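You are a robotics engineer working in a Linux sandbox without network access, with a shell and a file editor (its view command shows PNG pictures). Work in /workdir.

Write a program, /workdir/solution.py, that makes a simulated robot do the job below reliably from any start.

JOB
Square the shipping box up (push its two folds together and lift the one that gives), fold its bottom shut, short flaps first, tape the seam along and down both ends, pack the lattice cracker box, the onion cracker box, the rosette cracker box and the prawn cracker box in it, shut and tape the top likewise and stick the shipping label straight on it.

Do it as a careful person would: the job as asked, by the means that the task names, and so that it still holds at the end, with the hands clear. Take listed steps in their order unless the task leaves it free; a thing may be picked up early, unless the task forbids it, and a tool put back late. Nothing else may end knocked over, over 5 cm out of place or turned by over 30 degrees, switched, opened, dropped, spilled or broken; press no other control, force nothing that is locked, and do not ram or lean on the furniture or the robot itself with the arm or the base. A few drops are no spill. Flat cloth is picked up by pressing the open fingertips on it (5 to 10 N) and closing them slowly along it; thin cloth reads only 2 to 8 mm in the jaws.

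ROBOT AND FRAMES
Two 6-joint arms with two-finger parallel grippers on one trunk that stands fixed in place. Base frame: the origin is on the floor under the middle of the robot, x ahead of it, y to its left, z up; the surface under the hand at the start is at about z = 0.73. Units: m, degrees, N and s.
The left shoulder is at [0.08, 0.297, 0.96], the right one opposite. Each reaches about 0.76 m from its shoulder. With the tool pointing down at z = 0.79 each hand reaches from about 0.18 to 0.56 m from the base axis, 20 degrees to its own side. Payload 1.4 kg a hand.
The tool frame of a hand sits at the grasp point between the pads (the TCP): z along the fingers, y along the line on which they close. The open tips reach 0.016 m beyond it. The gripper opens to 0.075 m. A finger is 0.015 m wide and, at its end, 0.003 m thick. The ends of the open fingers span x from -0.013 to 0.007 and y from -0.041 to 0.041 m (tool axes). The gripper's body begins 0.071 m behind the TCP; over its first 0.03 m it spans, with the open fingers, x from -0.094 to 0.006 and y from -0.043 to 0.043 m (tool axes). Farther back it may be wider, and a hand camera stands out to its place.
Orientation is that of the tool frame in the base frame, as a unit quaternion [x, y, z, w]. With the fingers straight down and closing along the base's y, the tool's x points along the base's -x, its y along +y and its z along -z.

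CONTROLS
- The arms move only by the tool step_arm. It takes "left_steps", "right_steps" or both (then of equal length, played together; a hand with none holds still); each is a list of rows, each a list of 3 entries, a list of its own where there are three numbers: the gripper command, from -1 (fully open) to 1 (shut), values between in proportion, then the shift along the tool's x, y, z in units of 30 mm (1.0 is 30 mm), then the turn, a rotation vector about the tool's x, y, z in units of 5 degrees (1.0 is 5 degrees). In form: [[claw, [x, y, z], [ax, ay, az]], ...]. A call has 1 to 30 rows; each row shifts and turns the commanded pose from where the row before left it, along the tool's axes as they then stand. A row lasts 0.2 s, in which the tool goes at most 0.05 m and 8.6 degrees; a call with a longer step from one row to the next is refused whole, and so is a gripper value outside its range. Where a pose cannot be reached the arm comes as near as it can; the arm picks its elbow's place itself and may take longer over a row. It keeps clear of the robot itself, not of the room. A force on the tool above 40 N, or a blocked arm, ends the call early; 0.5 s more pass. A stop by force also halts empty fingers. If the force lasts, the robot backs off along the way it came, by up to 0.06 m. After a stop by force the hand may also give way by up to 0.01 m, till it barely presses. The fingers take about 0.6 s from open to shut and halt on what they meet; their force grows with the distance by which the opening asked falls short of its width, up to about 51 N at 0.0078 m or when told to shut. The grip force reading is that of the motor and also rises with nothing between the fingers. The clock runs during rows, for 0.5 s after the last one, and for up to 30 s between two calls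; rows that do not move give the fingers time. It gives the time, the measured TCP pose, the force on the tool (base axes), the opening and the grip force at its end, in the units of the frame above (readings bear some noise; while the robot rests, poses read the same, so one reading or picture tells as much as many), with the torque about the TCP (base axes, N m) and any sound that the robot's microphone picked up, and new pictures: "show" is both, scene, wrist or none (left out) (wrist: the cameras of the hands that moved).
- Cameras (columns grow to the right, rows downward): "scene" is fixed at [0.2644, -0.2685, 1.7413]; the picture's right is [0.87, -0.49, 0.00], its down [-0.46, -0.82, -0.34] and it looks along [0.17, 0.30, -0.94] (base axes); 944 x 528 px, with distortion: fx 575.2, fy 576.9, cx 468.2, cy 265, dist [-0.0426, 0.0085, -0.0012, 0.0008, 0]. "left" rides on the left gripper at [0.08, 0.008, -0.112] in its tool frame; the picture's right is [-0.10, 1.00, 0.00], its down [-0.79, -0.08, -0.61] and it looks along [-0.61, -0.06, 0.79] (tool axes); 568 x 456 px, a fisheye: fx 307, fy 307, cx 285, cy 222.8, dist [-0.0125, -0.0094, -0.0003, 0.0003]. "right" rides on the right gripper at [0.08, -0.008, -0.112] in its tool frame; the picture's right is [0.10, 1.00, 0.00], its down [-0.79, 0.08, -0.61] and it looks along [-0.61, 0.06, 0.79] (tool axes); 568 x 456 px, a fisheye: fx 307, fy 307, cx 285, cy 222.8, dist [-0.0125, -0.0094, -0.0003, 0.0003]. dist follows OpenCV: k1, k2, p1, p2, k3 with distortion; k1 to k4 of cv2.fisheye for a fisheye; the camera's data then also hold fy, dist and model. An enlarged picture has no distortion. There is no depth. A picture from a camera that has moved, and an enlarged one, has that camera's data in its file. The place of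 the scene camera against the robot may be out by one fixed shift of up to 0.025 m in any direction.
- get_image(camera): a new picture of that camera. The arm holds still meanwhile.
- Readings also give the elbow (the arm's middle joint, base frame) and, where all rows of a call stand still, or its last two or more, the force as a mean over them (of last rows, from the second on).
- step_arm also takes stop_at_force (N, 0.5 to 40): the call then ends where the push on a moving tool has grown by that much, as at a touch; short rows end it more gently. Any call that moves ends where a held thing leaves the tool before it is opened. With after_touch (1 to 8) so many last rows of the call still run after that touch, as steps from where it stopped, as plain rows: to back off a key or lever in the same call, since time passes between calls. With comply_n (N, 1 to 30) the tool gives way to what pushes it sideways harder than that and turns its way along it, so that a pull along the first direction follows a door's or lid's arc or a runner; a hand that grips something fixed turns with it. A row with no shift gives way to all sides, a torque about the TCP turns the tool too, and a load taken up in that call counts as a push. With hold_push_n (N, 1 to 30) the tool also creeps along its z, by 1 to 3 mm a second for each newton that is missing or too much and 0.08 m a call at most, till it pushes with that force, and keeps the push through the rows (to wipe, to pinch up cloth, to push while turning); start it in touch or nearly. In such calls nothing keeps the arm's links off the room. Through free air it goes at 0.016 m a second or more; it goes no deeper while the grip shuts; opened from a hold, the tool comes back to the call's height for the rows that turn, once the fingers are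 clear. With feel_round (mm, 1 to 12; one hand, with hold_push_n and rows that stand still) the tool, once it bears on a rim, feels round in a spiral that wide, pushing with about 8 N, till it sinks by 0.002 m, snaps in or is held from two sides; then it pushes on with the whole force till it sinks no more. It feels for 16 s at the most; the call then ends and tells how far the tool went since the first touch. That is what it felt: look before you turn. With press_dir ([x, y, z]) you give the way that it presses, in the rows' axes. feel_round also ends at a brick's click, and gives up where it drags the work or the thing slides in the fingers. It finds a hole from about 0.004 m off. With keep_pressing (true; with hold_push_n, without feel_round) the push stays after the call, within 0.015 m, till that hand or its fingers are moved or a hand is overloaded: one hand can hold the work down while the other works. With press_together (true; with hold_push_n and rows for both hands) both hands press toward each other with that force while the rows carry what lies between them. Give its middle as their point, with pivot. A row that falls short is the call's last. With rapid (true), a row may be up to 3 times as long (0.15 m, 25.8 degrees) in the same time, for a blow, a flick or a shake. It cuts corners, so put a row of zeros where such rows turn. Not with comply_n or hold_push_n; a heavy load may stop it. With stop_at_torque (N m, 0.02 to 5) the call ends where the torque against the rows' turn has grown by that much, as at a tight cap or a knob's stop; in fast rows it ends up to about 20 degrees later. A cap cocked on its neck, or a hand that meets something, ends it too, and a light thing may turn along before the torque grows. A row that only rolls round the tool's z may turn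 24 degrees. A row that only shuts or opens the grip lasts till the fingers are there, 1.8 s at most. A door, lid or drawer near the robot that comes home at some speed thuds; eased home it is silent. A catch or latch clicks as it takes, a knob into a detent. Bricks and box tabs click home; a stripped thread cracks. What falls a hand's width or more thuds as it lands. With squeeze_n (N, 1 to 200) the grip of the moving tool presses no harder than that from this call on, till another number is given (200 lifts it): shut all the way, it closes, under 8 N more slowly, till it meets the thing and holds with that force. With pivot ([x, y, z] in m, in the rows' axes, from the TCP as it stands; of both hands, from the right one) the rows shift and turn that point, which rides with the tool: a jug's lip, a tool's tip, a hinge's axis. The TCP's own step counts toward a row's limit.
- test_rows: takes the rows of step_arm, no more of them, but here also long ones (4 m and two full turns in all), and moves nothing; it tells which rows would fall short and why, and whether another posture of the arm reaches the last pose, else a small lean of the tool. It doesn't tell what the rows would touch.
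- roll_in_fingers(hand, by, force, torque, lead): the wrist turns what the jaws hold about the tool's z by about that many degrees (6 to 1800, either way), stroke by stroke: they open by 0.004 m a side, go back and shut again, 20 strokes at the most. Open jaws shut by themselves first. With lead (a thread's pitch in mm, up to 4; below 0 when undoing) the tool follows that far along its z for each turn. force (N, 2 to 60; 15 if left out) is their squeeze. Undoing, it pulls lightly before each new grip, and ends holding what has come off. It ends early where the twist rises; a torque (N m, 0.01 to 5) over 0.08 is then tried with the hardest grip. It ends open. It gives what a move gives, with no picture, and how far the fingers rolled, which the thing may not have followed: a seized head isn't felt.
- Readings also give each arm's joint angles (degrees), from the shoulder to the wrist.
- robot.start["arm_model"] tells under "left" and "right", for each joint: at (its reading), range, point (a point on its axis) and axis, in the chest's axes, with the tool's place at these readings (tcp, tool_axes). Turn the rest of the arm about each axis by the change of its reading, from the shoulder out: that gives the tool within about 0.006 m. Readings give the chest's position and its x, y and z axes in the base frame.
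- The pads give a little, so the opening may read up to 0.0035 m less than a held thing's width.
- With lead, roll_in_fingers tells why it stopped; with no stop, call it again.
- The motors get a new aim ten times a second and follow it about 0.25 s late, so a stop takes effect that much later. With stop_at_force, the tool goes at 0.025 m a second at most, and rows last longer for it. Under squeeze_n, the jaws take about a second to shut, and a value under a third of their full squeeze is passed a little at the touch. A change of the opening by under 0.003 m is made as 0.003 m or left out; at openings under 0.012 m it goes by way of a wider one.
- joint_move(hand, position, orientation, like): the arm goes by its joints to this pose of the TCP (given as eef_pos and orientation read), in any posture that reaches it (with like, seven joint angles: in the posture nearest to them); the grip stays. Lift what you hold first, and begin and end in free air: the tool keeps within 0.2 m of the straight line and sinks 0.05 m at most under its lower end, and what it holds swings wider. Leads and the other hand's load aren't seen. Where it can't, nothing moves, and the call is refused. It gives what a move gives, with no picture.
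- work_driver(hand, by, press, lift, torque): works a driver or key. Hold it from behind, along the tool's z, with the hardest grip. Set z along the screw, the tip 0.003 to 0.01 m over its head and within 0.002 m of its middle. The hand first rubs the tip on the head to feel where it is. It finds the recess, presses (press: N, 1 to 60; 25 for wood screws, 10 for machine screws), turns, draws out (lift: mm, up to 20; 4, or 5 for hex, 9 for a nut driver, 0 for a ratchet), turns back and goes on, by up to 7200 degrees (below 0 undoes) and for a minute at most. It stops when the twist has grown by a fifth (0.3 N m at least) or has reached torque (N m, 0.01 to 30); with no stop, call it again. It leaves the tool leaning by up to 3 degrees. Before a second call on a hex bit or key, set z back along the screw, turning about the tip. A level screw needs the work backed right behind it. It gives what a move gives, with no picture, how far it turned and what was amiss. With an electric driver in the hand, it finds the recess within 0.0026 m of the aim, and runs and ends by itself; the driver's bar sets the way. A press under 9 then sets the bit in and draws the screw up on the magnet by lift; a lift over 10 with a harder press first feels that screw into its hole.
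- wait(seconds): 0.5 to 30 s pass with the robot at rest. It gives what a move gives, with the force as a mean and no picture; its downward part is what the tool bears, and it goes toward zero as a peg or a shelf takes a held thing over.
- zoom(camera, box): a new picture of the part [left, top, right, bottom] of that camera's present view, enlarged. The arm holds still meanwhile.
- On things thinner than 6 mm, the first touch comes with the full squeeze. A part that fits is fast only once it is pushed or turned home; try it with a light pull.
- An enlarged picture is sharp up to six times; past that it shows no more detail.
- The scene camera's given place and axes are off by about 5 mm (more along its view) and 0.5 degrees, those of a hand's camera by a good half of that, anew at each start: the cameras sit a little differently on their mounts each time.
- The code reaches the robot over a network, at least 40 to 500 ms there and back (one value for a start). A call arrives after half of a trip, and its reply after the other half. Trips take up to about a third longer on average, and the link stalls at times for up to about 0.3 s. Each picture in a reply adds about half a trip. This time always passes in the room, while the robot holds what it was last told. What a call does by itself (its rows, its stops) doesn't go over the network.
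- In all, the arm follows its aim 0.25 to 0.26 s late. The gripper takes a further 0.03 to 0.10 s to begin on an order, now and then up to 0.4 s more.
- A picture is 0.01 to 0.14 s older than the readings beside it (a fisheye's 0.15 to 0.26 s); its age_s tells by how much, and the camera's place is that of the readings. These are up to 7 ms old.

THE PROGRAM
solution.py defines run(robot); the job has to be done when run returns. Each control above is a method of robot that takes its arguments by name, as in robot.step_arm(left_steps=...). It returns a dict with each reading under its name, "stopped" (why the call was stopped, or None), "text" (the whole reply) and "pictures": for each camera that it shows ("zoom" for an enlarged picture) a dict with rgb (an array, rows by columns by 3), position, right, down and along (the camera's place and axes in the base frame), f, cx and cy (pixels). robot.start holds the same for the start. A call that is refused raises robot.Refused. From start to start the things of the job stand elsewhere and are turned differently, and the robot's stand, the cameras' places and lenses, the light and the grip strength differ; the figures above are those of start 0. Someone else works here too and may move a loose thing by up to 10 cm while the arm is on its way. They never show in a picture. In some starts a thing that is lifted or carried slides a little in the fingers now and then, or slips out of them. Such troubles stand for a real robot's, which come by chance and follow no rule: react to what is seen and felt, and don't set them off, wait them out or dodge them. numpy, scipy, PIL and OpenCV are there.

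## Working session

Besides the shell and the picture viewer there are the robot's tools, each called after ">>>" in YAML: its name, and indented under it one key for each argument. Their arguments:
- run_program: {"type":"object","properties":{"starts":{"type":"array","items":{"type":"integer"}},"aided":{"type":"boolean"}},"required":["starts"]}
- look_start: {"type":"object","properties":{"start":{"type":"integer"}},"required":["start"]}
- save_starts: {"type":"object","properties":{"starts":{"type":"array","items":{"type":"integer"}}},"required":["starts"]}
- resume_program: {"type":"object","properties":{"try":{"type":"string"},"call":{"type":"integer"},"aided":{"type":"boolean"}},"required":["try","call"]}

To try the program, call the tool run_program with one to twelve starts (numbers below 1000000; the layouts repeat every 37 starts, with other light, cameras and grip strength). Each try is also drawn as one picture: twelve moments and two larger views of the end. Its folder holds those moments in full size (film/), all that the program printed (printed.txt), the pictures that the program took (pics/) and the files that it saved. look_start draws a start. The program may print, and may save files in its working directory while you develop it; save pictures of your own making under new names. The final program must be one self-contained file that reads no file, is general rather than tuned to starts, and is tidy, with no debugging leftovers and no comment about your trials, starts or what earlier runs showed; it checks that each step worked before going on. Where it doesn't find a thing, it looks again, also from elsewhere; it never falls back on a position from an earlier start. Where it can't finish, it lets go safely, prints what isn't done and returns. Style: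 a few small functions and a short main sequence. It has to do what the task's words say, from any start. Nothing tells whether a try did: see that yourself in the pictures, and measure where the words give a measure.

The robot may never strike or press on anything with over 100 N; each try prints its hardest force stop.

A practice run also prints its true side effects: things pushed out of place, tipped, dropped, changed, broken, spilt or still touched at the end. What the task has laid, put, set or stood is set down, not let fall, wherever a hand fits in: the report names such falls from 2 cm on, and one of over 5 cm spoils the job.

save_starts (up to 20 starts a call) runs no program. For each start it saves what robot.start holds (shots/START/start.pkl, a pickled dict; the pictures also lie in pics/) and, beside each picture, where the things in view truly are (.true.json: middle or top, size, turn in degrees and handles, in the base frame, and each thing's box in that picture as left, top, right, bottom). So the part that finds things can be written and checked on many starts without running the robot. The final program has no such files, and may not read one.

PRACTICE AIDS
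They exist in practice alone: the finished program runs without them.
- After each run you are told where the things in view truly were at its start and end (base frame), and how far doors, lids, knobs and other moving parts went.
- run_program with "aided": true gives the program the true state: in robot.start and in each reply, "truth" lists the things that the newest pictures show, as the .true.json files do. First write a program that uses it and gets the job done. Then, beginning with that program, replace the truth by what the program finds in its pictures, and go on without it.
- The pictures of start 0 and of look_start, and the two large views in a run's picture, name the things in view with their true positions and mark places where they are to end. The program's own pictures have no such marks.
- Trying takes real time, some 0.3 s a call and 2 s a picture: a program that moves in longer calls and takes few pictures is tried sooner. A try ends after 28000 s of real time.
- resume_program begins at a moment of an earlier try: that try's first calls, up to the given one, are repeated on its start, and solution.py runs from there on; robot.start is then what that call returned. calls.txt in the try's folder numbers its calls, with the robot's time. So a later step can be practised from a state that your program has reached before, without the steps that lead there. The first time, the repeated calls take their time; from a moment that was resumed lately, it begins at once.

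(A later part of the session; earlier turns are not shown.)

```bash
cd /workdir; cat src/e_poses.py src/e_things.py
```

```text
# ---------------------------------------------------------------- hand poses in the box's frame
# Side 1 is the left hand and the left end of the box, side -1 the right.

FLAT, STANDING, UPRIGHT = THINGS["flat"][1], 0.861, 0.786
LID = 0.055
LEAD = -4


def inward(side):
    return 90 - 90 * side


def flap_grip(side, angle=0., wall=-1, along=0.065, pitch=40):
    """A grip on the near (-1) or far (1) upper flap, by the end on this side."""
    hinge = pose((0, 0.082 * wall, 0.051), spin(0, wall * angle))
    return hinge @ pose((-side * along, 0, 0.06), down(inward(side), pitch))


def end_grip(side, angle=0.):
    """A grip on the very end of the far flap, which leaves the box's top free."""
    return flap_grip(side, angle, 1, 0.097, 74)


def on_flap(heading, angle, reach, aside, lean, tilt=0.):
    """Fingertips on the outside of the upper flap that folds toward the heading."""
    hinge = (-0.11, 0, 0.047) if heading % 180 == 0 else (-0.082, 0, 0.051)
    point = spin(2, heading) @ (hinge + spin(1, angle) @ [-0.002, 0, reach])
    return tip_at(point + aside, spin(0, tilt) @ down(heading, lean), np.interp(angle, (30, 90), (SLANTED_EDGE, STRAIGHT_EDGE)))


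def on_short_flap(side, angle, aside=0.):
    """Two fingertips, which take a short flap down into the box."""
    stages = (0, 45, 80, 100, 140, 165)
    reach, y, lean, tilt = (np.interp(angle, stages, values) for values in (
        (0.062, 0.067, 0.063, 0.061, 0.058, 0.058), (aside, 0.6 * aside, 0, 0.004, 0.012, 0.012),
        (28, 36, 38, 38, 24, 10), (12, 12, 7, 7, 12, 12)))
    return on_flap(inward(side), angle, reach, y * Y, lean, tilt)


def holding_short_flap(angle):
    """The right hand's shut fingers, which keep to the near half of their flap."""
    reach, y, lean = (np.interp(angle, (0, 45, 60, 95), values) for values in (
        (0.062, 0.067, 0.065, 0.054), (0, 0, -0.009, -0.02), (30, 38, 40, 48)))
    return on_flap(180, angle, reach, y * Y, lean)


def on_near_flap(angle):
    reach, x, lean = (np.interp(angle, (0, 50, 85), values) for values in ((0.062, 0.065, 0.056), (0.01, 0.01, 0.04), (22, 38, 40)))
    return on_flap(90, angle, reach, x * X, lean)


def on_far_flap(angle, width):
    """The left hand's far finger on the far flap; its other finger comes down on the near flap."""
    reach = np.interp(angle, (30, 90), (0.064, 0.06)) * toward(angle)
    return tip_at((-0.055, 0.082 - reach[1] - width / 2, 0.053 + reach[0]), down(0, 45), 0.003)


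def on_right_wall(shear):
    return tip_at((0.112, -0.08, 0.022) + 0.125 * toward(shear), down(172, 60), SLANTED_EDGE)


def on_lid(z):
    """The left hand flat on the far flap, out of the tape gun's way."""
    return tip_at((-0.02, 0.058, LID + z), down(-55, 72), STRAIGHT_EDGE)


def rolling(x, z, tilt, y=0.):
    """The gun's frame with its roller at x, y and z over the lid, and the handle leading to the left by tilt."""
    R = spin(1, -tilt) @ np.array([[0, 1, 0], [0, 0, -1], [-1, 0, 0]])
    return pose(np.array([x, y, LID + z]) - R @ ROLLER, R)


def in_box(x, y, z, lean=0.):
    """The left hand with a cracker box whose middle is at x, y, z."""
    return pose((x, y, z), spin(0, lean)) @ CRACKER_GRIP


def clamps(side):
    """Shut fingers on a long wall: for each stage of turning the box over, poses to choose from.

    They stand nearly square to the wall, since slanted fingertips slide on card.
    """
    slant, roll = grid((30, 60, 90), range(-15, 106, 20)).T
    R = spin(1, slant) @ down(-76 * side, 90)
    return np.array([tip_at((-0.012, 0.084 * side, z), R @ spin(2, side * (slant - roll + 68 - turn))) for z, turn in (
        (-0.04, 0), (0.01, 15), (0.028, 45), (0.028, 75), (0.028, 105), (0.015, 135), (-0.012, 135), (-0.037, 135))])


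def at_fold(side, x):
    """In the flat box's frame: shut fingers on the table beside a fold, in two slants to choose from."""
    return tip_at((-side * x, -0.01, -0.0065), spin(0, (15, 28)) @ spin(1, -side * (16 + 2 * side)) @ down(90), STRAIGHT_EDGE)


def pressing(arm, P):
    """In the base frame: fingertips on points, leaning as their distance from the shoulder asks."""
    d = P - arm.axis
    pitch = np.interp(length(d[..., :2]), (0.3, 0.6, 0.7), (5, 35, 55))
    return tip_at(P, down(np.degrees(np.arctan2(d[..., 1], d[..., 0])), pitch), STRAIGHT_EDGE)


def flat_hand(pitch, roll):
    """Fingers that point along x and close vertically."""
    return down(0, pitch) @ spin(2, 90 * np.asarray(roll))


LIFTING_GRIP = flap_grip(1, 0, 1, 0.05, 45)
SCOOP = [shifted(pose((0, 0.082, 0.131), spin(0, -33)) @ pose((0, -0.082, -0.131)) @ LIFTING_GRIP, d)
         for d in ((0, 0.008, 0.032), (0, 0, 0), (0, 0.005, 0), (-0.03, 0.12, -0.03))]
CRACKER_GRIP = pose((0.018, 0, 0.003), down(0, 43))
GUN_GRIP, TAPING_GRIP = pose((0.042, 0, -0.004), down(180, np.array([-7, -10])))


# ---------------------------------------------------------------- the tape gun and the cracker boxes

def from_above(places, z, ends, pitches):
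    """Grips across a thing's y."""
    x, end, pitch = grid(places, ends, pitches).T
    return pose(np.c_[x, 0 * x, z + 0 * x], down(end, pitch))


LOOSE = ("gun",) + CRACKERS
HANDLE_GRIPS = np.vstack([from_above([0.025], -0.004, [0], range(10, 51, 10)), from_above([0.03], -0.004, [180], range(-30, 31, 10))])
CRACKER_GRIPS = from_above((-0.022, 0, 0.022), 0.003, (0, 180), range(-30, 61, 10))
HUB_PRESSES = tip_at(HUB + 0.026 * Z, down(*grid(range(0, 360, 20), (-8, 4, 16)).T), STRAIGHT_EDGE)
GUN_STEPS = grid(*[np.arange(-0.16, 0.17, 0.02)] * 2, range(-60, 61, 15))
PACKING_GRIPS = np.array([CRACKER_GRIP, HALF_TURN @ CRACKER_GRIP])
SLANTS = grid((0, -11, 11, -22, 22), (0, -6, 6), (0, -11, 11))


def holding(arm, name, grip):
    """Notes that the arm holds a thing by this grip."""
    T, arm.grip = inverse(grip), grip
    if name == "gun":
        arm.carry([[*place(T, HUB), 0.055], [*place(T, ROLLER), 0.022], [*place(T, -0.05 * X), 0.02]], 5, place(T, 0.11 * X), place(T, ROLLER), name)
    else:
        arm.carry([[*place(T, x * X), 0.03] for x in (-0.025, 0.025)], 0.5, name=name)
    return arm


def hovering(T):
    return raised(backed(T, 0.035), 0.04)


def handling(scene, arm, name, T):
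    """How easily the open hand gets to poses at a thing."""
    arm, blocks = copy.copy(arm), scene.blocks(name)
    arm.carry(None)
    return np.minimum(np.minimum(*(arm.ease(pose(), P, blocks, 0.07, TABLE - 0.014) for P in (T, hovering(T)))), 8)


def slanted(scene, arm, name, T, grips):
    """For each grip on a thing in frame T, the easiest slant of it, which the jaws straighten as they shut, and its score."""
    R = spin(2, SLANTS[:, 2]) @ spin(0, SLANTS[:, 0]) @ spin(1, SLANTS[:, 1])
    poses = pose(grips[:, None, :3, 3], R @ grips[:, None, :3, :3])
    score = handling(scene, arm, name, T @ poses) - np.abs(SLANTS) @ [1 / 6, 1 / 8, 1 / 4]
    return poses[np.arange(len(grips)), score.argmax(1)], score.max(1)


def on_edge(scene, name):
    return scene.form[name][1] > THINGS[name][1] + 0.002


def readiness(scene, name):
    """The easiest of the grips by which a thing is used, and its score."""
    arm, grips = (scene.rig.right, GUN_GRIP[None]) if name == "gun" else (scene.rig.left, PACKING_GRIPS)
    score = slanted(scene, arm, name, scene.at[name], grips)[1] - 99 * on_edge(scene, name)
    return grips[score.argmax()], score.max()


def take(scene, arm, name, grip):
    """Takes a thing up; returns whether it lay as expected and is in the hand."""
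    rig, before, form = scene.rig, scene.at[name], scene.form[name]
    slant = slanted(scene, arm, name, before, grip[None])[0][0]
    scene.transit(arm, hovering(before @ slant), OPEN)
    scene.recheck(name)
    T = scene.at[name]
    T = T @ HALF_TURN if name in CRACKERS and T[:3, 0] @ before[:3, 0] < 0 else T
    if apart(T, before) > 0.025 or scene.form[name][1] != form[1]:
        return False
    rig.settle({arm: blend(T @ slant, hovering(T @ slant), 0.7)})
    rig.settle({arm: T @ slant}, tolerance=0.003)
    rig.grip(arm, 0, 4, squeeze_n=200 if name == "gun" else 25)
    if abs(arm.width - (0.022 if name == "gun" else 2 * form[3][1] - 0.001)) > 0.007:
        rig.grip(arm, OPEN)
        rig.go({arm: hovering(arm.pose)})
        scene.recheck(name)
        return False
    found = (inverse(T) @ arm.pose)[:3] * [[1], [0], [1]]
    holding(arm, name, pose(found[:, 3], frame(found[:, 2], found[:, 0])))
    scene.aside[name] = scene.at.pop(name)
    rig.go({arm: hovering(T @ slant)}, speed=0.015)
    return still_held(scene, arm, name)


def still_held(scene, arm, name):
    """Whether a thing is still in the hand; if it has slipped out, it is looked for."""
    if arm.width > 0.012:
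        return True
    arm.carry(None)
    scene.rig.grip(arm, OPEN, 1)
    scene.seek(name, arm)
    return False


def regard_gun(scene):
    """Finds by the right hand's camera how the gun sits in the fingers, in which it sags; returns whether it showed."""
    right, (faces, colours) = scene.rig.right, THINGS["gun"][0]
    pads = pose(right.grip[:3, 3])
    right.carry(None)

    def grip(x):
        return nudged(pads, x) @ inverse(pads) @ right.grip

    fit = Fit(lambda x: moved(right.pose @ inverse(grip(x)), faces), colours, np.zeros(6), (1, 6, 1, 0.005, 0.001, 0.002),
              [scene.view(right, (0.2, 0.001))], 0.015, 0.004)
    holding(right, "gun", grip(fit.x * (fit.share > 0.5)))
    return fit.share > 0.5


def put(scene, arm, name, T):
    """Sets the thing in the hand down in frame T."""
    if name == "gun" and arm.side < 0:
        regard_gun(scene)
    rig, goal = scene.rig, T @ slanted(scene, arm, name, T, arm.grip[None])[0][0]
    scene.transit(arm, hovering(goal), speed=0.025)
    rig.settle({arm: blend(goal, hovering(goal), 0.4)}, tries=1)
    if still_held(scene, arm, name):
        rig.go({arm: (raised(goal, -0.004), -2 * Z)}, learn=0.5, touching=[arm], speed=0.006)
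        arm.carry(None)
        rig.go({arm: raised(goal, -0.002)}, speed=0.006)
        rig.grip(arm, OPEN)
        rig.go({arm: hovering(arm.pose)}, speed=0.02)
        scene.at[name] = level(spot_of(T), T[2, 3])
        scene.recheck(name)


def free_frames(scene, name, z):
    """Frames in which a thing has room on its side of the table, scored by how far they are from the work and the edges."""
    if name == "gun":
        spots, outline = grid(np.arange(0, 0.6, 0.025), np.arange(-0.75, -0.35, 0.025), range(-70, 101, 10)), GUN_OUTLINE
    else:
        spots, outline = grid(np.arange(0.2, 0.7, 0.025), np.arange(0.05, 0.6, 0.025), range(0, 360, 30)), CRACKER_OUTLINE
    frames = level(spots, z)
    frames = frames[scene.room(frames, outline, (name,), -0.01) > 5]
    P = place(frames, outline)
    inside = -block_gap(P, 0, (scene.at["table"], TABLE_TOP)).max(1)
    return frames, 60 * np.minimum(length(P[..., :2] - [0.45, -0.1]).min(1), 0.36) + 40 * np.minimum(inside, 0.08)


def move(scene, name, frames, worth):
    """Moves a thing to the one of the frames that is worth most and can be reached."""
    plans, family = [], HANDLE_GRIPS if name == "gun" else CRACKER_GRIPS[np.abs(CRACKER_GRIPS[:, 0, 3]) < scene.form[name][3][0]]
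    for arm in scene.rig.arms:
        here = slanted(scene, arm, name, scene.at[name], family)[1]
        for k in np.argsort(-here)[:12]:
            if here[k] > max(here.max() - 4, -12):
                there = handling(scene, arm, name, frames @ family[k]) if len(frames) > 1 else slanted(scene, arm, name, frames, family[[k]])[1]
                score = 3 * np.minimum(np.minimum(there, here[k]), 5) + here[k] / 3 + worth
                plans.append((score.max(), arm, frames[score.argmax()], family[k]))
    check(plans, "the %s is out of reach" % name)
    _, arm, T, grip = max(plans, key=lambda plan: plan[0])
    if name in CRACKERS:
        scene.park(scene.rig.other(arm))
    if take(scene, arm, name, grip):
        put(scene, arm, name, T)
    if name in CRACKERS and arm.side < 0:
        scene.park(arm)


def next_drag(scene, worth):
    """The frames on a short, free way to a frame of the gun that is worth much, and the pose for pressing on its hub."""
    right, G, blocks = scene.rig.right, scene.at["gun"], scene.blocks("gun")
    frames = level(spot_of(G @ pose(HUB)) + GUN_STEPS * np.linspace(0, 1, 5)[:, None, None], G[2, 3]) @ pose(-HUB)
    room = scene.room(frames, GUN_OUTLINE[3:], ("gun",), -0.01)
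    cost = length(GUN_STEPS * [40, 40, 0.04]) + 2 * np.maximum(np.minimum(room[0, 0], 4) - room.min(0), 0)
    frames, cost = frames[:, cost < 12], cost[cost < 12]
    score = worth(frames[-1]) - cost
    plans = [(i, right.ease(frames[:, i, None], HUB_PRESSES, blocks, 0.05).min(0)) for i in np.argsort(-score)[:30]]
    i, ease = max(plans, key=lambda plan: score[plan[0]] + min(plan[1].max(), 6))
    return frames[:, i], HUB_PRESSES[ease.argmax()]


def drag_gun(scene, worth):
    """Drags the gun under two fingertips, for its handle cannot be reached under the trunk."""
    rig, right = scene.rig, scene.rig.right
    frames, press = next_drag(scene, worth)
    scene.transit(right, frames[0] @ backed(press, 0.05), 0.05)
    if scene.recheck("gun") < 0.03:
        frames = frames @ inverse(frames[0]) @ scene.at["gun"]
        rig.settle({right: raised(press, 0.015)}, frames[0])
        for G in frames:
            rig.go({right: (press, -14 * Z)}, G, 0.7, touching=[right], speed=0.008)
        rig.settle({right: (press, -14 * Z)}, frames[-1], learn=0.7, touching=[right])
        scene.at["gun"] = level(spot_of(right.pose @ inverse(press)), frames[0, 2, 3])
        rig.go({right: [right.pose, backed(right.pose, 0.06)]}, speed=0.015)
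        scene.recheck("gun")


def handle_reach(scene, frames):
    return handling(scene, scene.rig.right, "gun", frames[:, None] @ HANDLE_GRIPS[::2]).max(1)


def clear_away(scene, name):
    """Moves a thing to where it is out of the way, and easy to take up for its use; one that stands on edge is laid over."""
    arm, grips = (scene.rig.right, GUN_GRIP[None]) if name == "gun" else (scene.rig.left, PACKING_GRIPS)
    if name == "gun" and slanted(scene, arm, name, scene.at[name], HANDLE_GRIPS)[1].max() < 1:
        return drag_gun(scene, lambda frames: handle_reach(scene, frames))
    frames, score = free_frames(scene, name, THINGS[name][1])
    check(len(frames), "there is no room for the %s" % name)
    ready = handling(scene, arm, name, frames[:, None] @ grips).max(1)
    if on_edge(scene, name):
        half = scene.form[name][3]
        R = spin(0, 60) if half[0] > half[1] else spin(1, 75)
        frames = frames @ pose((np.abs(R[2]) @ half + TABLE - THINGS[name][1]) * Z, R)
    move(scene, name, frames, np.maximum(ready, ready / 5) + score)
```

```bash
cd /workdir; cat src/d_scene.py; sed -n 1,140p src/c_vision.py
```

```text
# ---------------------------------------------------------------- what is where

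def lengthwise(views, F):
    """Turns the flat box's frame the right way round: the dark slit between its upper flaps is nearer to the fold that stays down."""
    def shade(view, F):
        lines = grid(np.arange(-0.042, -0.017, 0.002), np.r_[-0.12:-0.06:0.01, 0.07:0.13:0.01], [0.002])
        u, v = np.clip(view.pixels(place(inverse(view.T) @ F, lines)), 0, view.size - 1).astype(int).T
        light, seen = view.tones[v, u, 2].reshape(13, -1), (view.free[v, u] > 0.5).reshape(13, -1).all(0)
        return ((light.max(0) - light.min(0)) * seen).sum()

    return max(F, F @ HALF_TURN, key=lambda F: sum(shade(view, F) for view in views))


class Scene:
    """The cameras' calibration and the frames of the things on the table."""

    def __init__(self, rig):
        self.rig, self.at, self.home, self.tone, self.box = rig, {}, {}, {}, None
        self.form, self.aside = dict(THINGS), {}
        self.eye, self.eye_spread = camera_pose(rig.robot.start["pictures"]["scene"]), (0.5, 0.012)

    def blocks(self, *but):
        """The room that the things and the two walls beside the table take; until they are known, all but the nearest room."""
        if not self.at:
            return [(pose(R=spin(2, heading)) @ pose((distance + 0.1, 0, 1)), np.array([0.1, 1.5, 1]))
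                    for heading, distance in ((-45, 0.62), (0, 0.62), (45, 0.6), (90, 0.45))] + [(pose((0.5, 0, TABLE)), np.array([1, 1, 0.085]))]
        blocks = [(T @ pose(self.form[name][2]), np.array(self.form[name][3]))
                  for name, T in self.at.items() if name not in but + ("table",)]
        walls = [((0, 0.72, 0.5), (1.5, 0.1, 1)), ((0.48, 0, 0.5), (0.1, 1.5, 1))] * ("walls" not in but)
        blocks += self.box.blocks() if self.box and "box" not in but else []
        return blocks + [(self.at["table"] @ pose(p), np.array(half)) for p, half in walls]

    def room(self, frames, outline, but=(), overhang=0.03):
        """Scores frames of a thing by how far its outline is from other things, the trunk and the table's edge."""
        P = place(frames, outline) * [1, 1, 0] + 0.75 * Z
        gap = overhang - block_gap(P, 0, (self.at["table"], TABLE_TOP))
        for block in self.blocks(*but) + [(raised(TRUNK[0], -0.07), TRUNK[1])]:
            gap = np.minimum(gap, block_gap(P, 0, block))
        return 500 * gap.min(-1)

    def views(self, target):
        """Pictures from the scene camera and from each hand whose camera faces the target."""
        arms = [arm for arm in self.rig.arms if unit(place(inverse(arm.pose @ arm.mount), target))[2] > 0.6]
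        return [self.view(arm) for arm in [None] + arms]

    def transit(self, arm, goal, width=None, but=(), **options):
        self.rig.transit(arm, goal, self.blocks(*but), width, **options)

    def view(self, arm=None, spread=(0.6, 0.0025)):
        """A new picture from a hand's camera or, with no arm, from the scene camera."""
        name = arm.name if arm else "scene"
        picture = self.rig.robot.get_image(camera=name)["pictures"][name]
        view = View(picture, arm.pose @ arm.mount if arm else self.eye, spread if arm else self.eye_spread, self.tone.get(name, 0.))
        for each in self.rig.arms:
            view.hide_arm(each, each is arm)
        return view

    def balance(self, name, views):
        """Takes the tone of the bare table as a camera's zero."""
        tones = []
        for view in views:
            uv = view.pixels(place(inverse(view.T), grid(np.arange(0.36, 0.62, 0.005), np.arange(-0.5, 0.2, 0.005), [TABLE])))
            u, v = uv[((uv > 0) & (uv < view.size)).all(1)].astype(int).T
            tones += list(view.tones[v, u][view.free[v, u] > 0.5])
        tones = np.array([t for t in tones if t[1] - t[0] > 0.05])
        check(len(tones) > 100, "the %s camera does not show the table" % name)
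        self.tone[name] = np.median(tones[tones[:, 2] > np.percentile(tones[:, 2], 90) - 0.3], 0)
        for view in views:
            view.tones -= self.tone[name]

    def everywhere(self, name):
        """The spots on the table at which a thing may lie."""
        if name == "leaflet":
            spots = grid(np.arange(-0.05, 0.19, 0.015), np.arange(-0.3, 0.3, 0.015), range(-25, 26, 5))
        else:
            step, turn, most = dict(flat=(0.025, 10, 180), gun=(0.018, 9, 180), label=(0.014, 15, 75)).get(name, (0.014, 24, 180))
            spots = grid(np.arange(-0.38, 0.3, step), np.arange(-0.6, 0.6, step), range(-most, most, turn))
        return np.c_[place(self.at["table"], spots * [1, 1, 0])[:, :2], spots[:, 2] + heading_of(self.at["table"])]

    def candidates(self, name, form, views, spots):
        """Fits one form of a thing at the spots where it seems to be."""
        (faces, colours), z, middle, half = form
        others, fits = self.blocks(name, "walls"), []
        for spot in itertools.islice(search([view.without(others) for view in views], (faces, colours), z, spots), 4):
            T = level(spot, z) @ pose(middle)
            seeing = [view.without([(B, size) for B, size in others if length((B - view.T)[:3, 3]) < length((T - view.T)[:3, 3])])
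                      for view in views]
            seeing.sort(key=lambda view: -view.shows(place(T, grid(*[(-1, 0, 1)] * 3) * half)) / (0.6 + length((T - view.T)[:3, 3])))
            fit = Fit(lambda x: moved(level(x, z), faces), colours, spot, (0.02, 0.02, 15), seeing[:5], max(0.012, max(half) / 6), 0.008)
            fits.append((fit.share * (fit.covariance[2, 2] < 2.5 ** 2), fit.x, form))
            if len(fits) > (name in CRACKERS) and max(share for share, _, _ in fits) > 0.7:
                break
        return fits

    def find(self, name, views, spots=None):
        """Looks for a thing at the spots, or all over the table, and notes its frame if it shows well enough.

        A thing that has been in a hand may lie on another of its faces.
        """
        forms = [THINGS[name]] + FALLEN.get(name, []) * (name in self.aside)
        fits = [fit for form in forms for fit in self.candidates(name, form, views, self.everywhere(name) if spots is None else spots)]
        share, spot, form = max(fits, key=lambda fit: fit[0] + 0.04 * (fit[2] is self.form[name]))
        if share < 0.5:
            return False
        self.at[name], self.form[name] = level(spot, form[1]), form
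        if name == "flat":
            self.at[name] = lengthwise(views, self.at[name])
        return True

    def recheck(self, name):
        """Looks at a thing again before it is touched, and returns how far it is from where it was."""
        before = self.at[name]
        views = self.views(before[:3, 3])
        near = grid(*[np.linspace(-1, 1, 5)] * 3) * [0.015, 0.015, 8] + spot_of(before)
        around = grid(*[np.arange(-0.13, 0.13, 0.013)] * 2, range(-180, 180, 12)) + spot_of(before)
        self.find(name, views, near) or self.find(name, views, around) or self.seek(name)
        return apart(self.at[name], before)

    def whole(self, names):
        """A model of the named things as they stand."""
        return model(*[(moved(self.at[n], faces[None]), colour) for n in names for faces, colour in zip(*THINGS[n][0])])

    def refine(self, views):
        """Fits all known things to the views at once; the first view is the scene camera's, which is corrected too."""
        names = list(self.at)
        fit = Fit(lambda x: np.vstack([moved(level(spot, THINGS[n][1]), THINGS[n][0][0]) for n, spot in zip(names, x.reshape(-1, 3))]),
                  self.whole(names)[1], np.concatenate([spot_of(self.at[n]) for n in names]), (0.02, 0.02, 5) * len(names), views, 0)
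        self.at = {n: level(spot, THINGS[n][1]) for n, spot in zip(names, fit.x.reshape(-1, 3))}
        self.eye = views[0].T = nudged(views[0].T, fit.nudges[0])

    def postures(self, arm, count, targets, liked=()):
        """Unlike poses of a hand from which its camera shows the targets, and from some of them the liked points."""
        share = RANDOM.uniform(size=(6, 6000))
        R = down(arm.side * (45 - 135 * share[0]), 65 * share[1]) @ spin(2, 220 * share[2] - 110)
        T = pose(np.c_[0.15 + 0.4 * share[3], arm.side * (0.55 * share[4] - 0.1), 0.88 + 0.14 * share[5]], R)
        rays = unit(place(inverse(T @ arm.mount), np.array([*targets, *liked])))
        seen = (rays[..., 2] > 0.72) & (rays[..., 1] < 0.2)
        T = T[(arm.margin(T) > 10) & seen[:, :len(targets)].all(1) & (seen.all(1) | (RANDOM.uniform(size=len(T)) < 0.03))]
        T = T[arm.clearance(T, self.blocks(), OPEN, self.rig.other(arm).spheres(), 0.8) > 0.04]
        check(len(T), "the %s hand has no room to look" % arm.name)
        q, chosen = arm.ik(T), [0]
        while len(chosen) < count:
            chosen.append(length(q[:, None] - q[chosen]).min(1).argmax())
        return T[sorted(set(chosen), key=lambda i: q[i, 5])]

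    def calibrate(self, shots, names, rounds):
        """Finds the joints' offsets and the cameras' seats from hand pictures of these things, which it shifts to suit."""
        faces, colours = self.whole(names)
        spread = np.r_[([2] * 5 + [3] + [0.3] * 3 + [0.003] * 3) * 2, 0.03, 0.03, 3]
        z = np.r_[np.concatenate([np.r_[arm.offset, arm.seat] for arm in self.rig.arms]), 0, 0, 0] / spread

        def predicted(z, arm, q):
            own = (z * spread)[12 * (arm.side < 0):][:12]
            return inverse(level((z * spread)[24:], 0)) @ arm.fk(q + own[:6]) @ arm.camera @ nudged(pose(), own[6:])

        for reach, start in rounds:
            sights = []
            for arm, q, view in shots:
                view.T, view.spread = predicted(z, arm, q), np.repeat(start, 3)
                fit = Fit(lambda x: faces, colours, [], [], [view], reach, 0.02)
                weight = np.linalg.cholesky(np.linalg.inv(fit.covariance + np.diag(np.repeat((0.35, 0.0015), 3) ** 2))).T
                sights += [(arm, q, nudged(view.T, fit.nudges[0]), weight)] * bool(fit.share > 0.55)
            z = least_squares(lambda z: np.concatenate([z] + [w @ difference(predicted(z, arm, q), T) for arm, q, T, w in sights]),
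                              z, loss="soft_l1", f_scale=1.5, max_nfev=10).x
        world = level((z * spread)[24:], 0)
        self.eye, self.at = world @ self.eye, {name: world @ T for name, T in self.at.items()}
        for arm, q, view in shots:
            view.T, view.spread = world @ predicted(z, arm, q), np.repeat((0.6, 0.0025), 3)
        for arm, own in zip(self.rig.arms, (z * spread)[:24].reshape(2, 12)):
            check(sum(sight[0] is arm for sight in sights) > 1, "the %s camera does not show the things" % arm.name)
            change, arm.offset, arm.seat = own[:6] - arm.offset, own[:6], own[6:]
            arm.q, arm.aim = arm.q + change, arm.fk(arm.ik(arm.aim) + change)

    def park(self, arm):
        """Folds an arm up out of the way."""
        self.transit(arm, arm.fk(np.array([5 if arm.side > 0 else -65, -35, 110, 65, 90, 0])))

    def watch(self, arm, T, width=None):
        """Takes a hand aside, to where its camera overlooks the work in frame T."""
        x, y, z, pitch = grid((0.31, 0.27, 0.35, 0.22, 0.17), (0.38, 0.33, 0.28, 0.22, 0.16), (0.98, 1.03), (42, 32, 22)).T
        poses = pose(np.c_[x, T[1, 3] + y * arm.side, z], down(-arm.side * np.degrees(np.arctan2(y, T[0, 3] - x)), pitch))
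        cost = 150 * np.maximum(0.34 - np.hypot(y, T[0, 3] - x), 0) + (42 - pitch) / 10
        self.transit(arm, arm.easiest(pose(), poses, self.blocks(), cost=cost)[0], width)

    def look_around(self):
        """Pictures from each hand in unlike postures, and one from the scene camera with the arms pieced out."""
        shots, overviews = [], []
        for arm in self.rig.arms:
            self.park(arm)
        for arm, far in zip(self.rig.arms, ((0.5, 0.2, TABLE), (0.3, -0.45, TABLE))):
            for i, T in enumerate(self.postures(arm, 7, [(0.43, -0.16, TABLE)], [far])):
                self.transit(arm, T)
                self.rig.grip(arm, OPEN, 1)
                shots.append((arm, arm.q, self.view(arm)))
                overviews += [self.view()] if i % 2 == 0 else []
            self.balance(arm.name, [view for owner, _, view in shots if owner is arm])
            self.park(arm)
        overview = self.view()
        for view in overviews:
            overview.tones = np.where(overview.free[..., None] > 0, overview.tones, view.tones)
            overview.free = np.maximum(overview.free, view.free)
        self.balance("scene", [overview])
        return shots, overview

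    def survey(self):
        """Finds everything, and calibrates the arms and cameras on the way."""
        shots, overview = self.look_around()
        views = [overview] + [view for _, _, view in shots]
        spots = grid(np.arange(0.2, 0.7, 0.025), np.arange(-0.5, 0.2, 0.025), range(-180, 0, 10))
        self.at["flat"] = level(next(search(views, *THINGS["flat"][:2], spots, 1)), THINGS["flat"][1])
        self.calibrate(shots, ["flat"], ((0.05, (3, 0.015)), (0.02, (1.5, 0.007))))
        faces, colours = self.whole(["flat"])
        overview.T = nudged(overview.T, Fit(lambda x: faces, colours, [], [], [overview], 0.04).nudges[0])
        spots = grid(np.arange(0.3, 0.85, 0.02), np.arange(-0.55, 0.1, 0.02), range(-60, 20, 3))
        spot = next(search(views, TABLE_RIM, TABLE, spots, 1, 400))
        self.at["table"] = level(Fit(lambda x: moved(level(x, TABLE), THINGS["table"][0][0]), ["table"], spot, (0.03, 0.03, 3), views, 0, 0.03).x, TABLE)
        missing = [name for name in list(THINGS)[1:] if not self.find(name, views)]
        self.refine(views)
        self.calibrate(shots, [name for name in self.at if name not in ("table", "leaflet")], ((0.008, (1, 0.005)),))
        overview.T = self.eye
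        self.refine(views)
        self.eye_spread = (0.08, 0.001)
        for name in missing:
            self.find(name, views) or self.seek(name)
        self.home = dict(self.at)

    def seek(self, name, arm=None):
        """Looks for a thing again, from the scene camera and with the hands over one part of the table after another."""
        left, right = self.rig.arms
        parts = [(left, 0.4), (right, -0.4), (left, 0.1), (right, -0.1)]
        for arm, across in sorted(parts, key=lambda part: part[0] is not (arm or left)):
            if len(arm.held) == 0 and arm.jaws > 0.05:
                views = []
                for T in self.postures(arm, 2, [place(self.at["table"], (-0.2, across, 0))]):
                    self.rig.transit(arm, T, self.blocks(name))
                    views.append(self.view(arm))
                self.park(arm)
                if self.find(name, views + [self.view()]):
                    return
        raise Trouble("the %s was not found" % name)
# ---------------------------------------------------------------- seeing
# A model is an array of faces, each (middle, half side, half side), and the colour that each face has.

def ramp(v, zero, one):
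    return np.clip((v - zero) / (one - zero), 0, 1)


COLOURS = dict(  # of a = ln(red / green), b = ln(green / blue) and v = ln(brightness), each less the table's
    card=lambda a, b, v: ramp(a + 0.5 * b, 0.1, 0.2) * ramp(b, -0.02, 0.06),
    table=lambda a, b, v: ramp(abs(a), 0.12, 0.08) * ramp(b - a, -0.035, -0.01) * ramp(b, 0.25, 0.15) * ramp(v, -0.9, -0.6),
    beyond=lambda a, b, v: 1 - COLOURS["table"](a, b, v),
    paper=lambda a, b, v: ramp(b - a, -0.04, -0.07) * ramp(abs(a + 0.035), 0.085, 0.05) * ramp(v, -0.8, -0.6),
    label=lambda a, b, v: COLOURS["paper"](a, b, v) * ramp(v, -0.55, -0.35),
    feeder=lambda a, b, v: np.maximum(COLOURS["dark"](a, b, v), COLOURS["paper"](a, b, 0) * ramp(v, -0.35, -0.55)),
    band=lambda a, b, v: ramp(b - a, -0.03, -0.07) * ramp(abs(a - 0.11), 0.24, 0.17) * ramp(abs(b), 0.16, 0.09) * ramp(v, -1, -0.7),
    lattice=lambda a, b, v: ramp(a, 0.28, 0.42) * ramp(b - 0.3 * a, 0, 0.1),
    onion=lambda a, b, v: ramp(b - a, 0.15, 0.35) * ramp(a, -0.04, -0.14),
    rosette=lambda a, b, v: ramp(a - b, 0.25, 0.45) * ramp(b + 0.25 * a, 0, -0.07),
    prawn=lambda a, b, v: ramp(-a - b, 0.32, 0.52) * ramp(b, -0.1, -0.25),
    red=lambda a, b, v: ramp(a - np.maximum(1.5 * b, -2 * b), 0.2, 0.4),
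    roll=lambda a, b, v: ramp(a + b, 0.35, 0.55) * ramp(b - 0.5 * a, 0, 0.1),
    dark=lambda a, b, v: ramp(v, -0.7, -1) * ramp(np.hypot(a, b), 0.3, 0.22))


def camera_pose(picture):
    u, _, v = np.linalg.svd(np.array([picture["right"], picture["down"], picture["along"]]).T)
    return pose(picture["position"], u @ v)


class View:
    """A picture, its camera's pose, how uncertain that is, and which pixels the robot leaves free."""

    def __init__(self, picture, T, spread, tone=0.):
        self.picture, self.T, self.spread = picture, T, np.repeat(spread, 3)
        logs = np.log(cv2.GaussianBlur(picture["rgb"].astype(np.float32), (0, 0), 1.1) + 4)
        self.tones = np.stack([logs[..., 0] - logs[..., 1], logs[..., 1] - logs[..., 2], logs.mean(-1)], -1) - np.float32(tone)
        self.size = np.array(logs.shape[1::-1])
        self.free = np.ones(logs.shape[:2], np.float32)

    def pixels(self, P):
        """Where points, given in the camera's frame, show in the picture."""
        p = self.picture
        k = p.get("dist", np.zeros(5))
        if p.get("model") == "fisheye":
            r = length(P[:, :2]) + 1e-12
            t = np.minimum(np.arctan2(r, P[:, 2]), 1.5)
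            xy = P[:, :2] * (t * np.polyval(np.r_[k[::-1], 1], t * t) / r)[:, None]
        else:
            xy = np.clip(P[:, :2] / np.maximum(P[:, 2:], 1e-3), -1.6, 1.6)
            r = (xy * xy).sum(1, keepdims=True)
            xy = xy * (1 + k[0] * r + k[1] * r * r + 2 * xy @ [[k[3]], [k[2]]]) + r * [k[3], k[2]]
        return xy * [p["f"], p.get("fy", p["f"])] + [p["cx"], p["cy"]]

    def hide(self, points):
        P = place(inverse(self.T), points)
        P = P[P[:, 2] > 0.1 * length(P)]
        if len(P) > 2:
            cv2.fillConvexPoly(self.free, cv2.convexHull(self.pixels(P).astype(np.int32)), 0)

    def without(self, blocks):
        """A copy in which these blocks count as hidden."""
        view = copy.copy(self)
        view.free = self.free.copy()
        for T, half in blocks:
            view.hide(place(T, grid(*[np.linspace(-1, 1, 4)] * 3) * half))
        return view

    def covered(self, blocks, colour, point):
        """The area, as far off as the point, on which blocks cover this colour, less that on which they cover others."""
        inside = (self.free - self.without(blocks).free) * self.usable([colour])
        return (inside * (2 * self.colour(colour) - 1)).sum() * (length(point - self.T[:3, 3]) / self.picture["f"]) ** 2

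    def shows(self, P):
        """The share of the points that fall on free pixels."""
        uv = self.pixels(place(inverse(self.T), P))
        u, v = uv[((uv > 0) & (uv < self.size)).all(1)].astype(int).T
        return self.free[v, u].sum() / len(P)

    def hide_arm(self, arm, own):
        """Marks what an arm covers; of the camera's own arm, the gripper and the rim of the lens."""
        centres, radii = arm.spheres()
        parts = [range(18), (18, 19, 22, 23), (20, 21), (24, 25, 26), range(26, 31)] * (not own) + [range(31, len(radii))]
        ball = unit(grid(*[(-1, 1e-3, 1)] * 3))
        for part in map(list, parts):
            self.hide((centres[part, None] + (radii[part, None, None] + 0.012 * (not own)) * ball).reshape(-1, 3))
        if own:
            gap = arm.width / 2
            hulls = [[(x, side * y, z) for back, z, thick in ((-0.015, 0.018, 0.006), (-0.055, -0.025, 0.014), (-0.094, -0.07, 0.03))
                      for x in (0.009, back) for y in (gap - 0.003, gap + thick)] for side in (1, -1)]
            for P in map(np.array, hulls + [grid((0.008, -0.094), (-0.05, 0.05), (-0.069, -0.11))]):
                self.hide(place(self.T @ inverse(arm.mount), ((2 * P[:, None] + P) / 3).reshape(-1, 3)))
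            v, u = np.indices(self.free.shape)
            self.free *= np.hypot(u - self.picture["cx"], v - self.picture["cy"]) < 295

    def colour(self, name):
        return COLOURS[name](*np.moveaxis(self.tones, -1, 0)).astype(np.float32)

    def usable(self, colours):
        """Dark pixels count as hidden by the robot unless something dark is sought."""
        return self.free if "feeder" in colours else self.free * (1 - self.colour("dark"))

    def layers(self, colours):
        return [self.colour(name) for name in colours] + [self.tones[..., 2].copy(), self.usable(colours)]


def moved(T, faces):
    out = faces @ T[:3, :3].T
    out[:, 0] += T[:3, 3]
    return out


def first_hit(faces, rays):
    """For each ray from the origin, the face that it meets first, or -1."""
    k = np.linalg.inv(faces.transpose(0, 2, 1) + 1e-9 * EYE) @ rays.T
    inside = (np.abs(k[:, 1:]) < k[:, :1]).all(1)
    return np.where(inside.any(0), np.where(inside, k[:, 0], 0).argmax(0), -1)


def border(faces, step):
    """Points round each face: its number, the weights of its three rows, and the row that runs along there."""
    rows = []
    for (k, face), i, side in itertools.product(enumerate(faces), (1, 2), (-1, 1)):
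        n = int(np.clip(2 * length(face[i]) / step, 2, 24))
        along = np.c_[(np.arange(n) + 0.5) / n * 2 - 1, np.full(n, side)]
        rows.append(np.c_[np.full(n, k), np.ones(n), np.roll(along, i - 1, 1), np.full(n, i)])
    rows = np.vstack(rows)
    return rows[:, 0].astype(int), rows[:, 1:4], rows[:, 4].astype(int)


class Edges:
    """The borders of a model that one view shows, and how their pixels move with the model's parameters."""

    def __init__(self, view, shapes, step, colour, spacing):
        faces = shapes[0]
        k, weights, row = border(faces, spacing)
        P, along = np.einsum("ni,nij->nj", weights, faces[k]), unit(faces[k, row])
        inward = unit(np.cross(P, along))
        inward *= 0.0015 * np.sign(((faces[k, 0] - P) * inward).sum(1, keepdims=True))
        uv = view.pixels(P)
        seen = (first_hit(faces, P + inward) == k) & (P[:, 2] > 0.02) & ((uv > 2) & (uv < view.size - 3)).all(1)
```

```bash
cd /workdir; cat dev/l.sh; cat src/y_dev.py | sed -n 1,161p; cat src/z_main.py
```

```text
#!/bin/bash
# l.sh RUN [tail lines] [starts]
cd /workdir/runs; r=$1; n=${2:-12}; shift; shift
for d in ${r}_start*; do s=${d#*start}; if [ $# -gt 0 ] && [[ ! " $* " =~ " $s " ]]; then continue; fi; echo "--- $s"; tail -n $n $d/log.txt | cut -c1-${W:-230}; done
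MOST = 4
import sys, builtins, pickle, time as _time, traceback, io, glob, re
np.set_printoptions(precision=3, suppress=True, linewidth=220)
_log = open("log.txt", "w")
def log(*a, **k):
    builtins.print(*a, **k, file=_log); _log.flush()
TRUTH = {}
def print(*a): log('\n', now(), *a, end='')
class Spy:
    def __init__(s, robot):
        s.r, s.start, s.Refused, s.t = robot, robot.start, robot.Refused, 0; s.note(robot.start); SPY[:] = [s]
    def note(s, r):
        for t in r.get("truth", []): TRUTH[t["name"]] = dict(t, when=s.r._n)
        s.t = r.get("time", s.t); s.last = r if "left_contact_force" in r else getattr(s, "last", None)
        if r.get("stopped"): log(" STOP", s.r._n - 1, r["stopped"][8:(400 if "TEXT" in TRACE else 70)], end="")
        if r.get("heard") and not MUTE: log(" <%s>" % re.sub("[^a-z]+", " ", str(r["heard"])).strip()[:24], end="")
        for l in r["text"].split("\n"):
            if "out of reach" in l: log(" SHORT", s.r._n - 1, l[:1], l[l.find("("):][:90].replace("the ", ""), end="")
        return r
    def __getattr__(s, name):
        return lambda **k: s.note(getattr(s.r, name)(**k))
SPY = []
def now(): return "#%d" % (SPY[0].r._n - 1)
def fresh(name):
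    t = TRUTH.get(name); return t if t and t["when"] >= SPY[0].r._n - 3 else None
def true_spot(name):
    if name == "flat":
        i = TRUTH.get("shipping box inside"); return i and np.r_[(np.array(i["top"]) + 0.08 * toward(i["yaw"]) + 0.045 * toward(i["yaw"] + 90))[:2], i["yaw"]]
    t = TRUTH.get(dict(label="shipping label", gun="red tape gun").get(name, name + " cracker box"))
    if not t: return None
    if name == "gun": return np.r_[(np.array(t["centre"]) + spin(2, t["yaw"]) @ [-0.0934, -0.017, 0])[:2], t["yaw"]]
    return np.r_[t["centre"][:2], t["yaw"] + 90 * (name == "label")]
def off(name, T):
    t = true_spot(name)
    if t is None: return sp(T) if name != "leaflet" else ""
    d = spot_of(T) - t; return "%.0f,%.0f/%.0f" % (d[0] * 1000, d[1] * 1000, wrapped(d[2]))
def ints(v): return ",".join("-" if x is None else "%.0f" % x for x in v)
def sp(T): s = spot_of(T); return "(%.3f,%.3f,%.0f)" % tuple(s)
def true_box(empty=True):
    """true frame in the bottom-up convention (or top-up), shear, upper angles"""
    w = [t["now"] if n != "back" else 180 - t["now"] for n in ("left", "right", "back") for t in [fresh("shipping box %s wall" % n)] if t]
    sh = w[0] if w else 90; F = carton(sh); P, Q, ang = [], [], [None] * 4
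    for k, n in enumerate(("left", "right", "front", "back")):
        t = fresh("shipping box %s wall" % n) or (n == "front" and fresh("shipping box"))
        if t: P.append(F[3 * k, 0]); Q.append(t["centre"])
        for j, end in ((1, "bottom"), (2, "top")):
            t = fresh("shipping box %s %s flap" % (n, end))
            if t:
                P.append(F[3 * k + j, 0] - F[3 * k + j, 2]); Q.append(t["pivot"])
                if (j == 1) == empty: ang[k if empty or k > 1 else 1 - k] = t["now"]
    if len(P) < 3 or np.linalg.svd(P - np.mean(P, 0))[1][1] < 0.01: return None, sh, ang
    P, Q = np.array(P), np.array(Q); R = Rotation.align_vectors(Q - Q.mean(0), P - P.mean(0))[0].as_matrix()
    T = pose(Q.mean(0) - R @ P.mean(0), R)
    return (T, sh, ang) if empty else (T @ pose(R=spin(1, 180)), 180 - sh, ang)
def box_truth(box, ref=None):
    T, sh, ang = true_box(box.empty); out = "T%.0f[%s]" % (sh, ints(ang))
    if T is None: return out
    if ref is None: d = difference(box.T, T); return out + " e%s/%.0f" % (ints(d[3:] * 1000), d[2])
    D = inverse(ref) @ T; return out + " @%s/%s" % (ints(D[:3, 3] * 1000), ints(difference(D, pose())[:3])) + (" P%s th%.0f" % (" ".join(ints(place(inverse(T) @ a.pose, a.tip) * 1000) for a in box.rig.arms), np.degrees(np.arccos(T[2, 2]))) if "PTS" in TRACE else "")
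TRACE = set(); _go = Rig.go
def go(s, goals, within=pose(), *a, **k):
    st = [f for f in traceback.extract_stack() if f.name not in ("go", "settle", "<listcomp>", "roll", "hover")][-1:]; st = [f for f in st if f.name in TRACE]
    if not st: return _go(s, goals, within, *a, **k)
    e = _go(s, goals, within, *a, **dict(k, show="scene")); out = ""
    for arm, way in goals.items():
        T = goal_in(within, way[-1] if isinstance(way, list) else way)[0]; R = within[:3, :3]
        out += " %s%s f%s" % (arm.name[0], ints((place(arm.pose, arm.tip) - place(T, arm.tip)) @ R * 1000), ints(np.array(SPY[0].last[arm.name + "_contact_force"]) @ R))
    if len(s.right.held) > 2: out += gun_truth(s.right, within)
    log("\n ", now(), "L%d" % st[-1].lineno, out, box_truth(BOX[0], within), end=""); return e
def gun_truth(arm, B):
    t = fresh("red tape gun"); G = arm.pose @ inverse(arm.grip); out = " R%s" % ints(place(inverse(B) @ G, ROLLER) * 1000 - 1000 * LID * Z)
    if t and t["when"] == SPY[0].r._n:
        out += " G%s %s" % (ints((np.array(t["centre"]) - place(G, np.array([0.0934, 0.017, 0]))) @ B[:3, :3] * 1000), {k: v for k, v in t.items() if k not in ("name", "centre", "size", "when")} if "RAW" in TRACE else "")
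    return out
Rig.go = go; BOX = []
class _P(pickle.Pickler):
    def persistent_id(s, o):
        if isinstance(o, Spy): return "robot"
        if isinstance(o, type) and globals().get(o.__name__) is o: return o.__name__
def _make(cls): return cls.__new__(cls)
def save(scene, tag, name):
    objs = dict(scene=scene, rig=scene.rig, left=scene.rig.left, right=scene.rig.right, box=scene.box)
    def enc(v):
        for k, o in objs.items():
            if o is not None and v is o: return "@" + k
        return type(v)(map(enc, v)) if isinstance(v, (tuple, list)) else v
    n = SPY[0].r._n - 1
    pickle.dump(dict({k: {a: enc(v) for a, v in vars(o).items() if a != "robot"} for k, o in objs.items() if o}, t=SPY[0].t), open(f"state_{tag}.pkl", "wb"))
    log(f"\n== {tag} {name} #{n} t={SPY[0].t:.0f}", end="")
def restore(robot, data):
    objs = {k: _make(c) for k, c in dict(scene=Scene, rig=Rig, left=Arm, right=Arm, box=Box).items() if k in data}
    def dec(v):
        return objs[v[1:]] if isinstance(v, str) and v[:1] == "@" else type(v)(map(dec, v)) if isinstance(v, (tuple, list)) else v
    for k, o in objs.items(): vars(o).update({a: dec(v) for a, v in data[k].items()})
    objs["scene"].form = {n: THINGS[n] if n == "gun" else f for n, f in objs["scene"].form.items()}
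    for k, d in (("box", dict(taped=RESUME[1] % 50 > 5, packed=list(CRACKERS) * (RESUME[1] % 50 > 7))), ("left", dict(holds=None)), ("right", dict(holds=None))):
        for a, v in d.items(): vars(objs[k]).setdefault(a, v)
    objs["rig"].robot = Spy(robot); return objs["scene"]
_find = Scene.find
def find(s, name, views, spots=None):
    before = dict(s.at); ok = _find(s, name, views, spots); log("", name[:3], ok and off(name, s.at[name]), end=";"); FINDS.append(0)
    pickle.dump(dict(name=name, at=before, after=s.at.get(name), ok=ok, spots=None if spots is None else np.float16(spots), true=true_spot(name), views=dumped(views)), open("find_%s_%d.pkl" % (now()[1:], len(FINDS)), "wb"))
    return ok
FINDS = []
def dumped(views): return [(v.T, v.spread, np.packbits(v.free > 0.5), v.tag) for v in views]
Scene.find = find
_Fit = Fit.__init__
def _init(s, *a, **k): _Fit(s, *a, **k); LAST[:] = [s]
LAST = []; Fit.__init__ = _init
_look = Box.look; _fit = Box.fit; SH = []
def fit(s, views, *a): r = _fit(s, views, *a); SH.append((r, views, LAST[0])); return r
def tcp_shifts(rig, fit):
    out = ""
    for v, n in zip(fit.views, fit.nudges):
        for a in rig.arms:
            if v.tag[1] == a.name: p = place(inverse(a.mount), 0 * X); out += " %s%s" % (a.name[0], ints((place(nudged(v.T, n), p) - place(v.T, p)) * 1000))
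    return out
Box.fit = fit
def look(s, *a, **k):
    guess = copy.copy(s); name = traceback.extract_stack()[-2].name; ok = False; SH.clear()
    try: d = _look(s, *a, **k); ok = True; return d
    finally:
        log("\n", now(), name[:9], sp(s.T), "mv%.0f" % (length(s.T[:3, 3] - guess.T[:3, 3]) * 1000), "%.0f[%s]" % (s.shear, ints(s.upper)), "/".join("%.0f" % (100 * r[0]) for r in SH[:13]), box_truth(s) + tcp_shifts(s.rig, max(SH, key=lambda r: r[0])[2]), "" if ok else "FAILED", end="")
        pickle.dump(dict(T=guess.T, shear=guess.shear, upper=guess.upper, lower=guess.lower, a=a, k=k, truth={n: t for n in TRUTH for t in [fresh(n)] if t},
                         views=dumped(SH[0][1])), open("look_%s.pkl" % now()[1:], "wb"))
Box.look = look
_view = Scene.view
def view(s, arm=None, *a, **k):
    v = _view(s, arm, *a, **k); name = arm.name if arm else "scene"; v.tag = (int(v.picture["rgb"][::7, ::7].sum()), name, s.tone.get(name, 0.)); return v
_send = Rig.send
def send(s, ways, options):
    stopped = _send(s, ways, options); row = int(re.search(r"row (\d+)", stopped).group(1)) - 1 if stopped and "row" in stopped else -1
    for arm, way in ways.items():
        d = difference(way[min(row, len(way) - 1)], arm.reading)
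        if length(d[3:]) > 0.11 or stopped: log(" [%s gap%.0f/%.0f q%s f%.0f]" % (arm.name[0], length(d[3:]) * 1000, length(d[:3]), ints(arm.ik(way[min(row, len(way) - 1)]) - arm.ik(arm.reading)), length(np.array(SPY[0].last[arm.name + "_contact_force"]))), end="")
    return stopped
Rig.send = send
Scene.view = view
_best = Station.best
def best(s, *a, **k):
    T, score = _best(s, *a, **k)
    if traceback.extract_stack()[-2].name != "make_room": log(" spot", sp(T), "%.0f" % score, end="")
    return T, score
Station.best = best
_take, _put = take, put
def take(scene, arm, name, grip):
    log("\n", now(), "take", arm.name[0], name[:3], "%.0f" % slanted(scene, arm, name, scene.at[name], grip[None])[1][0], end=""); r = _take(scene, arm, name, grip); log(" w%.0f" % (arm.width * 1000), r, end=""); return r
def put(scene, arm, name, T):
    log("\n", now(), "put", name[:3], sp(T), end=""); return _put(scene, arm, name, T)
_regard = regard_gun
def regard_gun(scene):
    r = _regard(scene); d = difference(scene.rig.right.grip, TAPING_GRIP); log(" inhand %.0f %s %.0f" % (d[1], ints(d[3:] * 1000), 100 * LAST[0].share), end=""); return r
_roll = Strip.roll
def roll(s, *a, **k):
    n = len(s.rig.heard); MUTE[:] = [1]; r = _roll(s, *a, **k); MUTE.clear(); h = "".join(w[0].upper() for w in re.findall("rip|snap|thud", s.rig.heard[n:]))
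    y = place(inverse(s.B) @ s.right.pose, s.right.tip)[1]
    log(" %.0f,%.0f%s%s" % (s.x * 1000, s.z * 1000, "y%.0f" % (y * 1000) if abs(y) > 0.005 else "", h), end=""); return r
Strip.roll = roll; MUTE = []
_label_in = label_in
def label_in(scene, T, reach):
    r = _label_in(scene, T, reach); t = fresh("shipping label"); log("\n", now(), "label_in", r, "%.2f" % LAST[0].share, t and (ints(place(inverse(T), np.array(t["centre"])) * 1000), "%.0f" % wrapped(t["yaw"] + 90 - heading_of(T), 180)), end=""); return r

class Enough(BaseException): pass
SEEN = []
def succeeds(action, subject):
    subject.rig.stops = 0
    if BOX:
        f = sys._getframe(1); f = f if "number" in f.f_locals else f.f_back
        n = f.f_locals["number"]; tag = n + 50 * (action is recover)
        save(subject.scene, tag + 100 * SEEN.count(tag), action.__name__); SEEN.append(tag)
        if n > LAST_STEP or sum(t >= 50 for t in SEEN) > MOST: raise Enough
    try: action(subject)
    except Trouble as e:
        log("\n", now(), "Trouble:", e, *["%s" % f.name for f in traceback.extract_tb(e.__traceback__)[1:4]], end=""); return False
    return True
def run(robot):
    try:
        if RESUME:
            states = [pickle.load(open(f, "rb")) for r in RESUME[0].split(",") for f in glob.glob("/workdir/runs/%s_start*/state_%d.pkl" % (r, RESUME[1]))]
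            scene = restore(robot, min(states, key=lambda d: sum(length(d[h]["reading"][:3, 3] - robot.start[h + "_eef_pos"]) for h in ("left", "right")) + abs(d["t"] - robot.start["time"]) * 1e-4)); number = RESUME[1] % 100
        else:
            scene = Scene(Rig(Spy(robot))); check(any(succeeds(Scene.survey, scene) for _ in range(2)), "no survey"); log("\n", *[n[:3] + " " + off(n, T) + ";" for n, T in scene.at.items()], end="")
            Box(scene, scene.at.pop("flat") @ LYING, 2); number = 0
        BOX[:] = [scene.box]
        if number >= 50: scene.rig.stops = 0; recover(scene.box); number = due(scene.box, number - 50)
        log("\n== 99", "DONE" if not work(scene.box, number) else "UNDONE", now(), end="")
    except Enough: pass
    except Exception as e:
        log("\n", now(), "EXC", repr(e), *["%s:%d" % (f.name, f.lineno) for f in traceback.extract_tb(e.__traceback__)[1:]]); scene.view()
    log()
```

```bash
cd /workdir; ls -d */ | head -20; d=$(ls -d */118_start113 2>/dev/null || ls -d 118_start113); grep -n -i -E "blocked|joint_move" $d/printed.txt | cut -c1-420 | head
```

```text
dev/
pics/
runs/
shots/
src/
start0/
```

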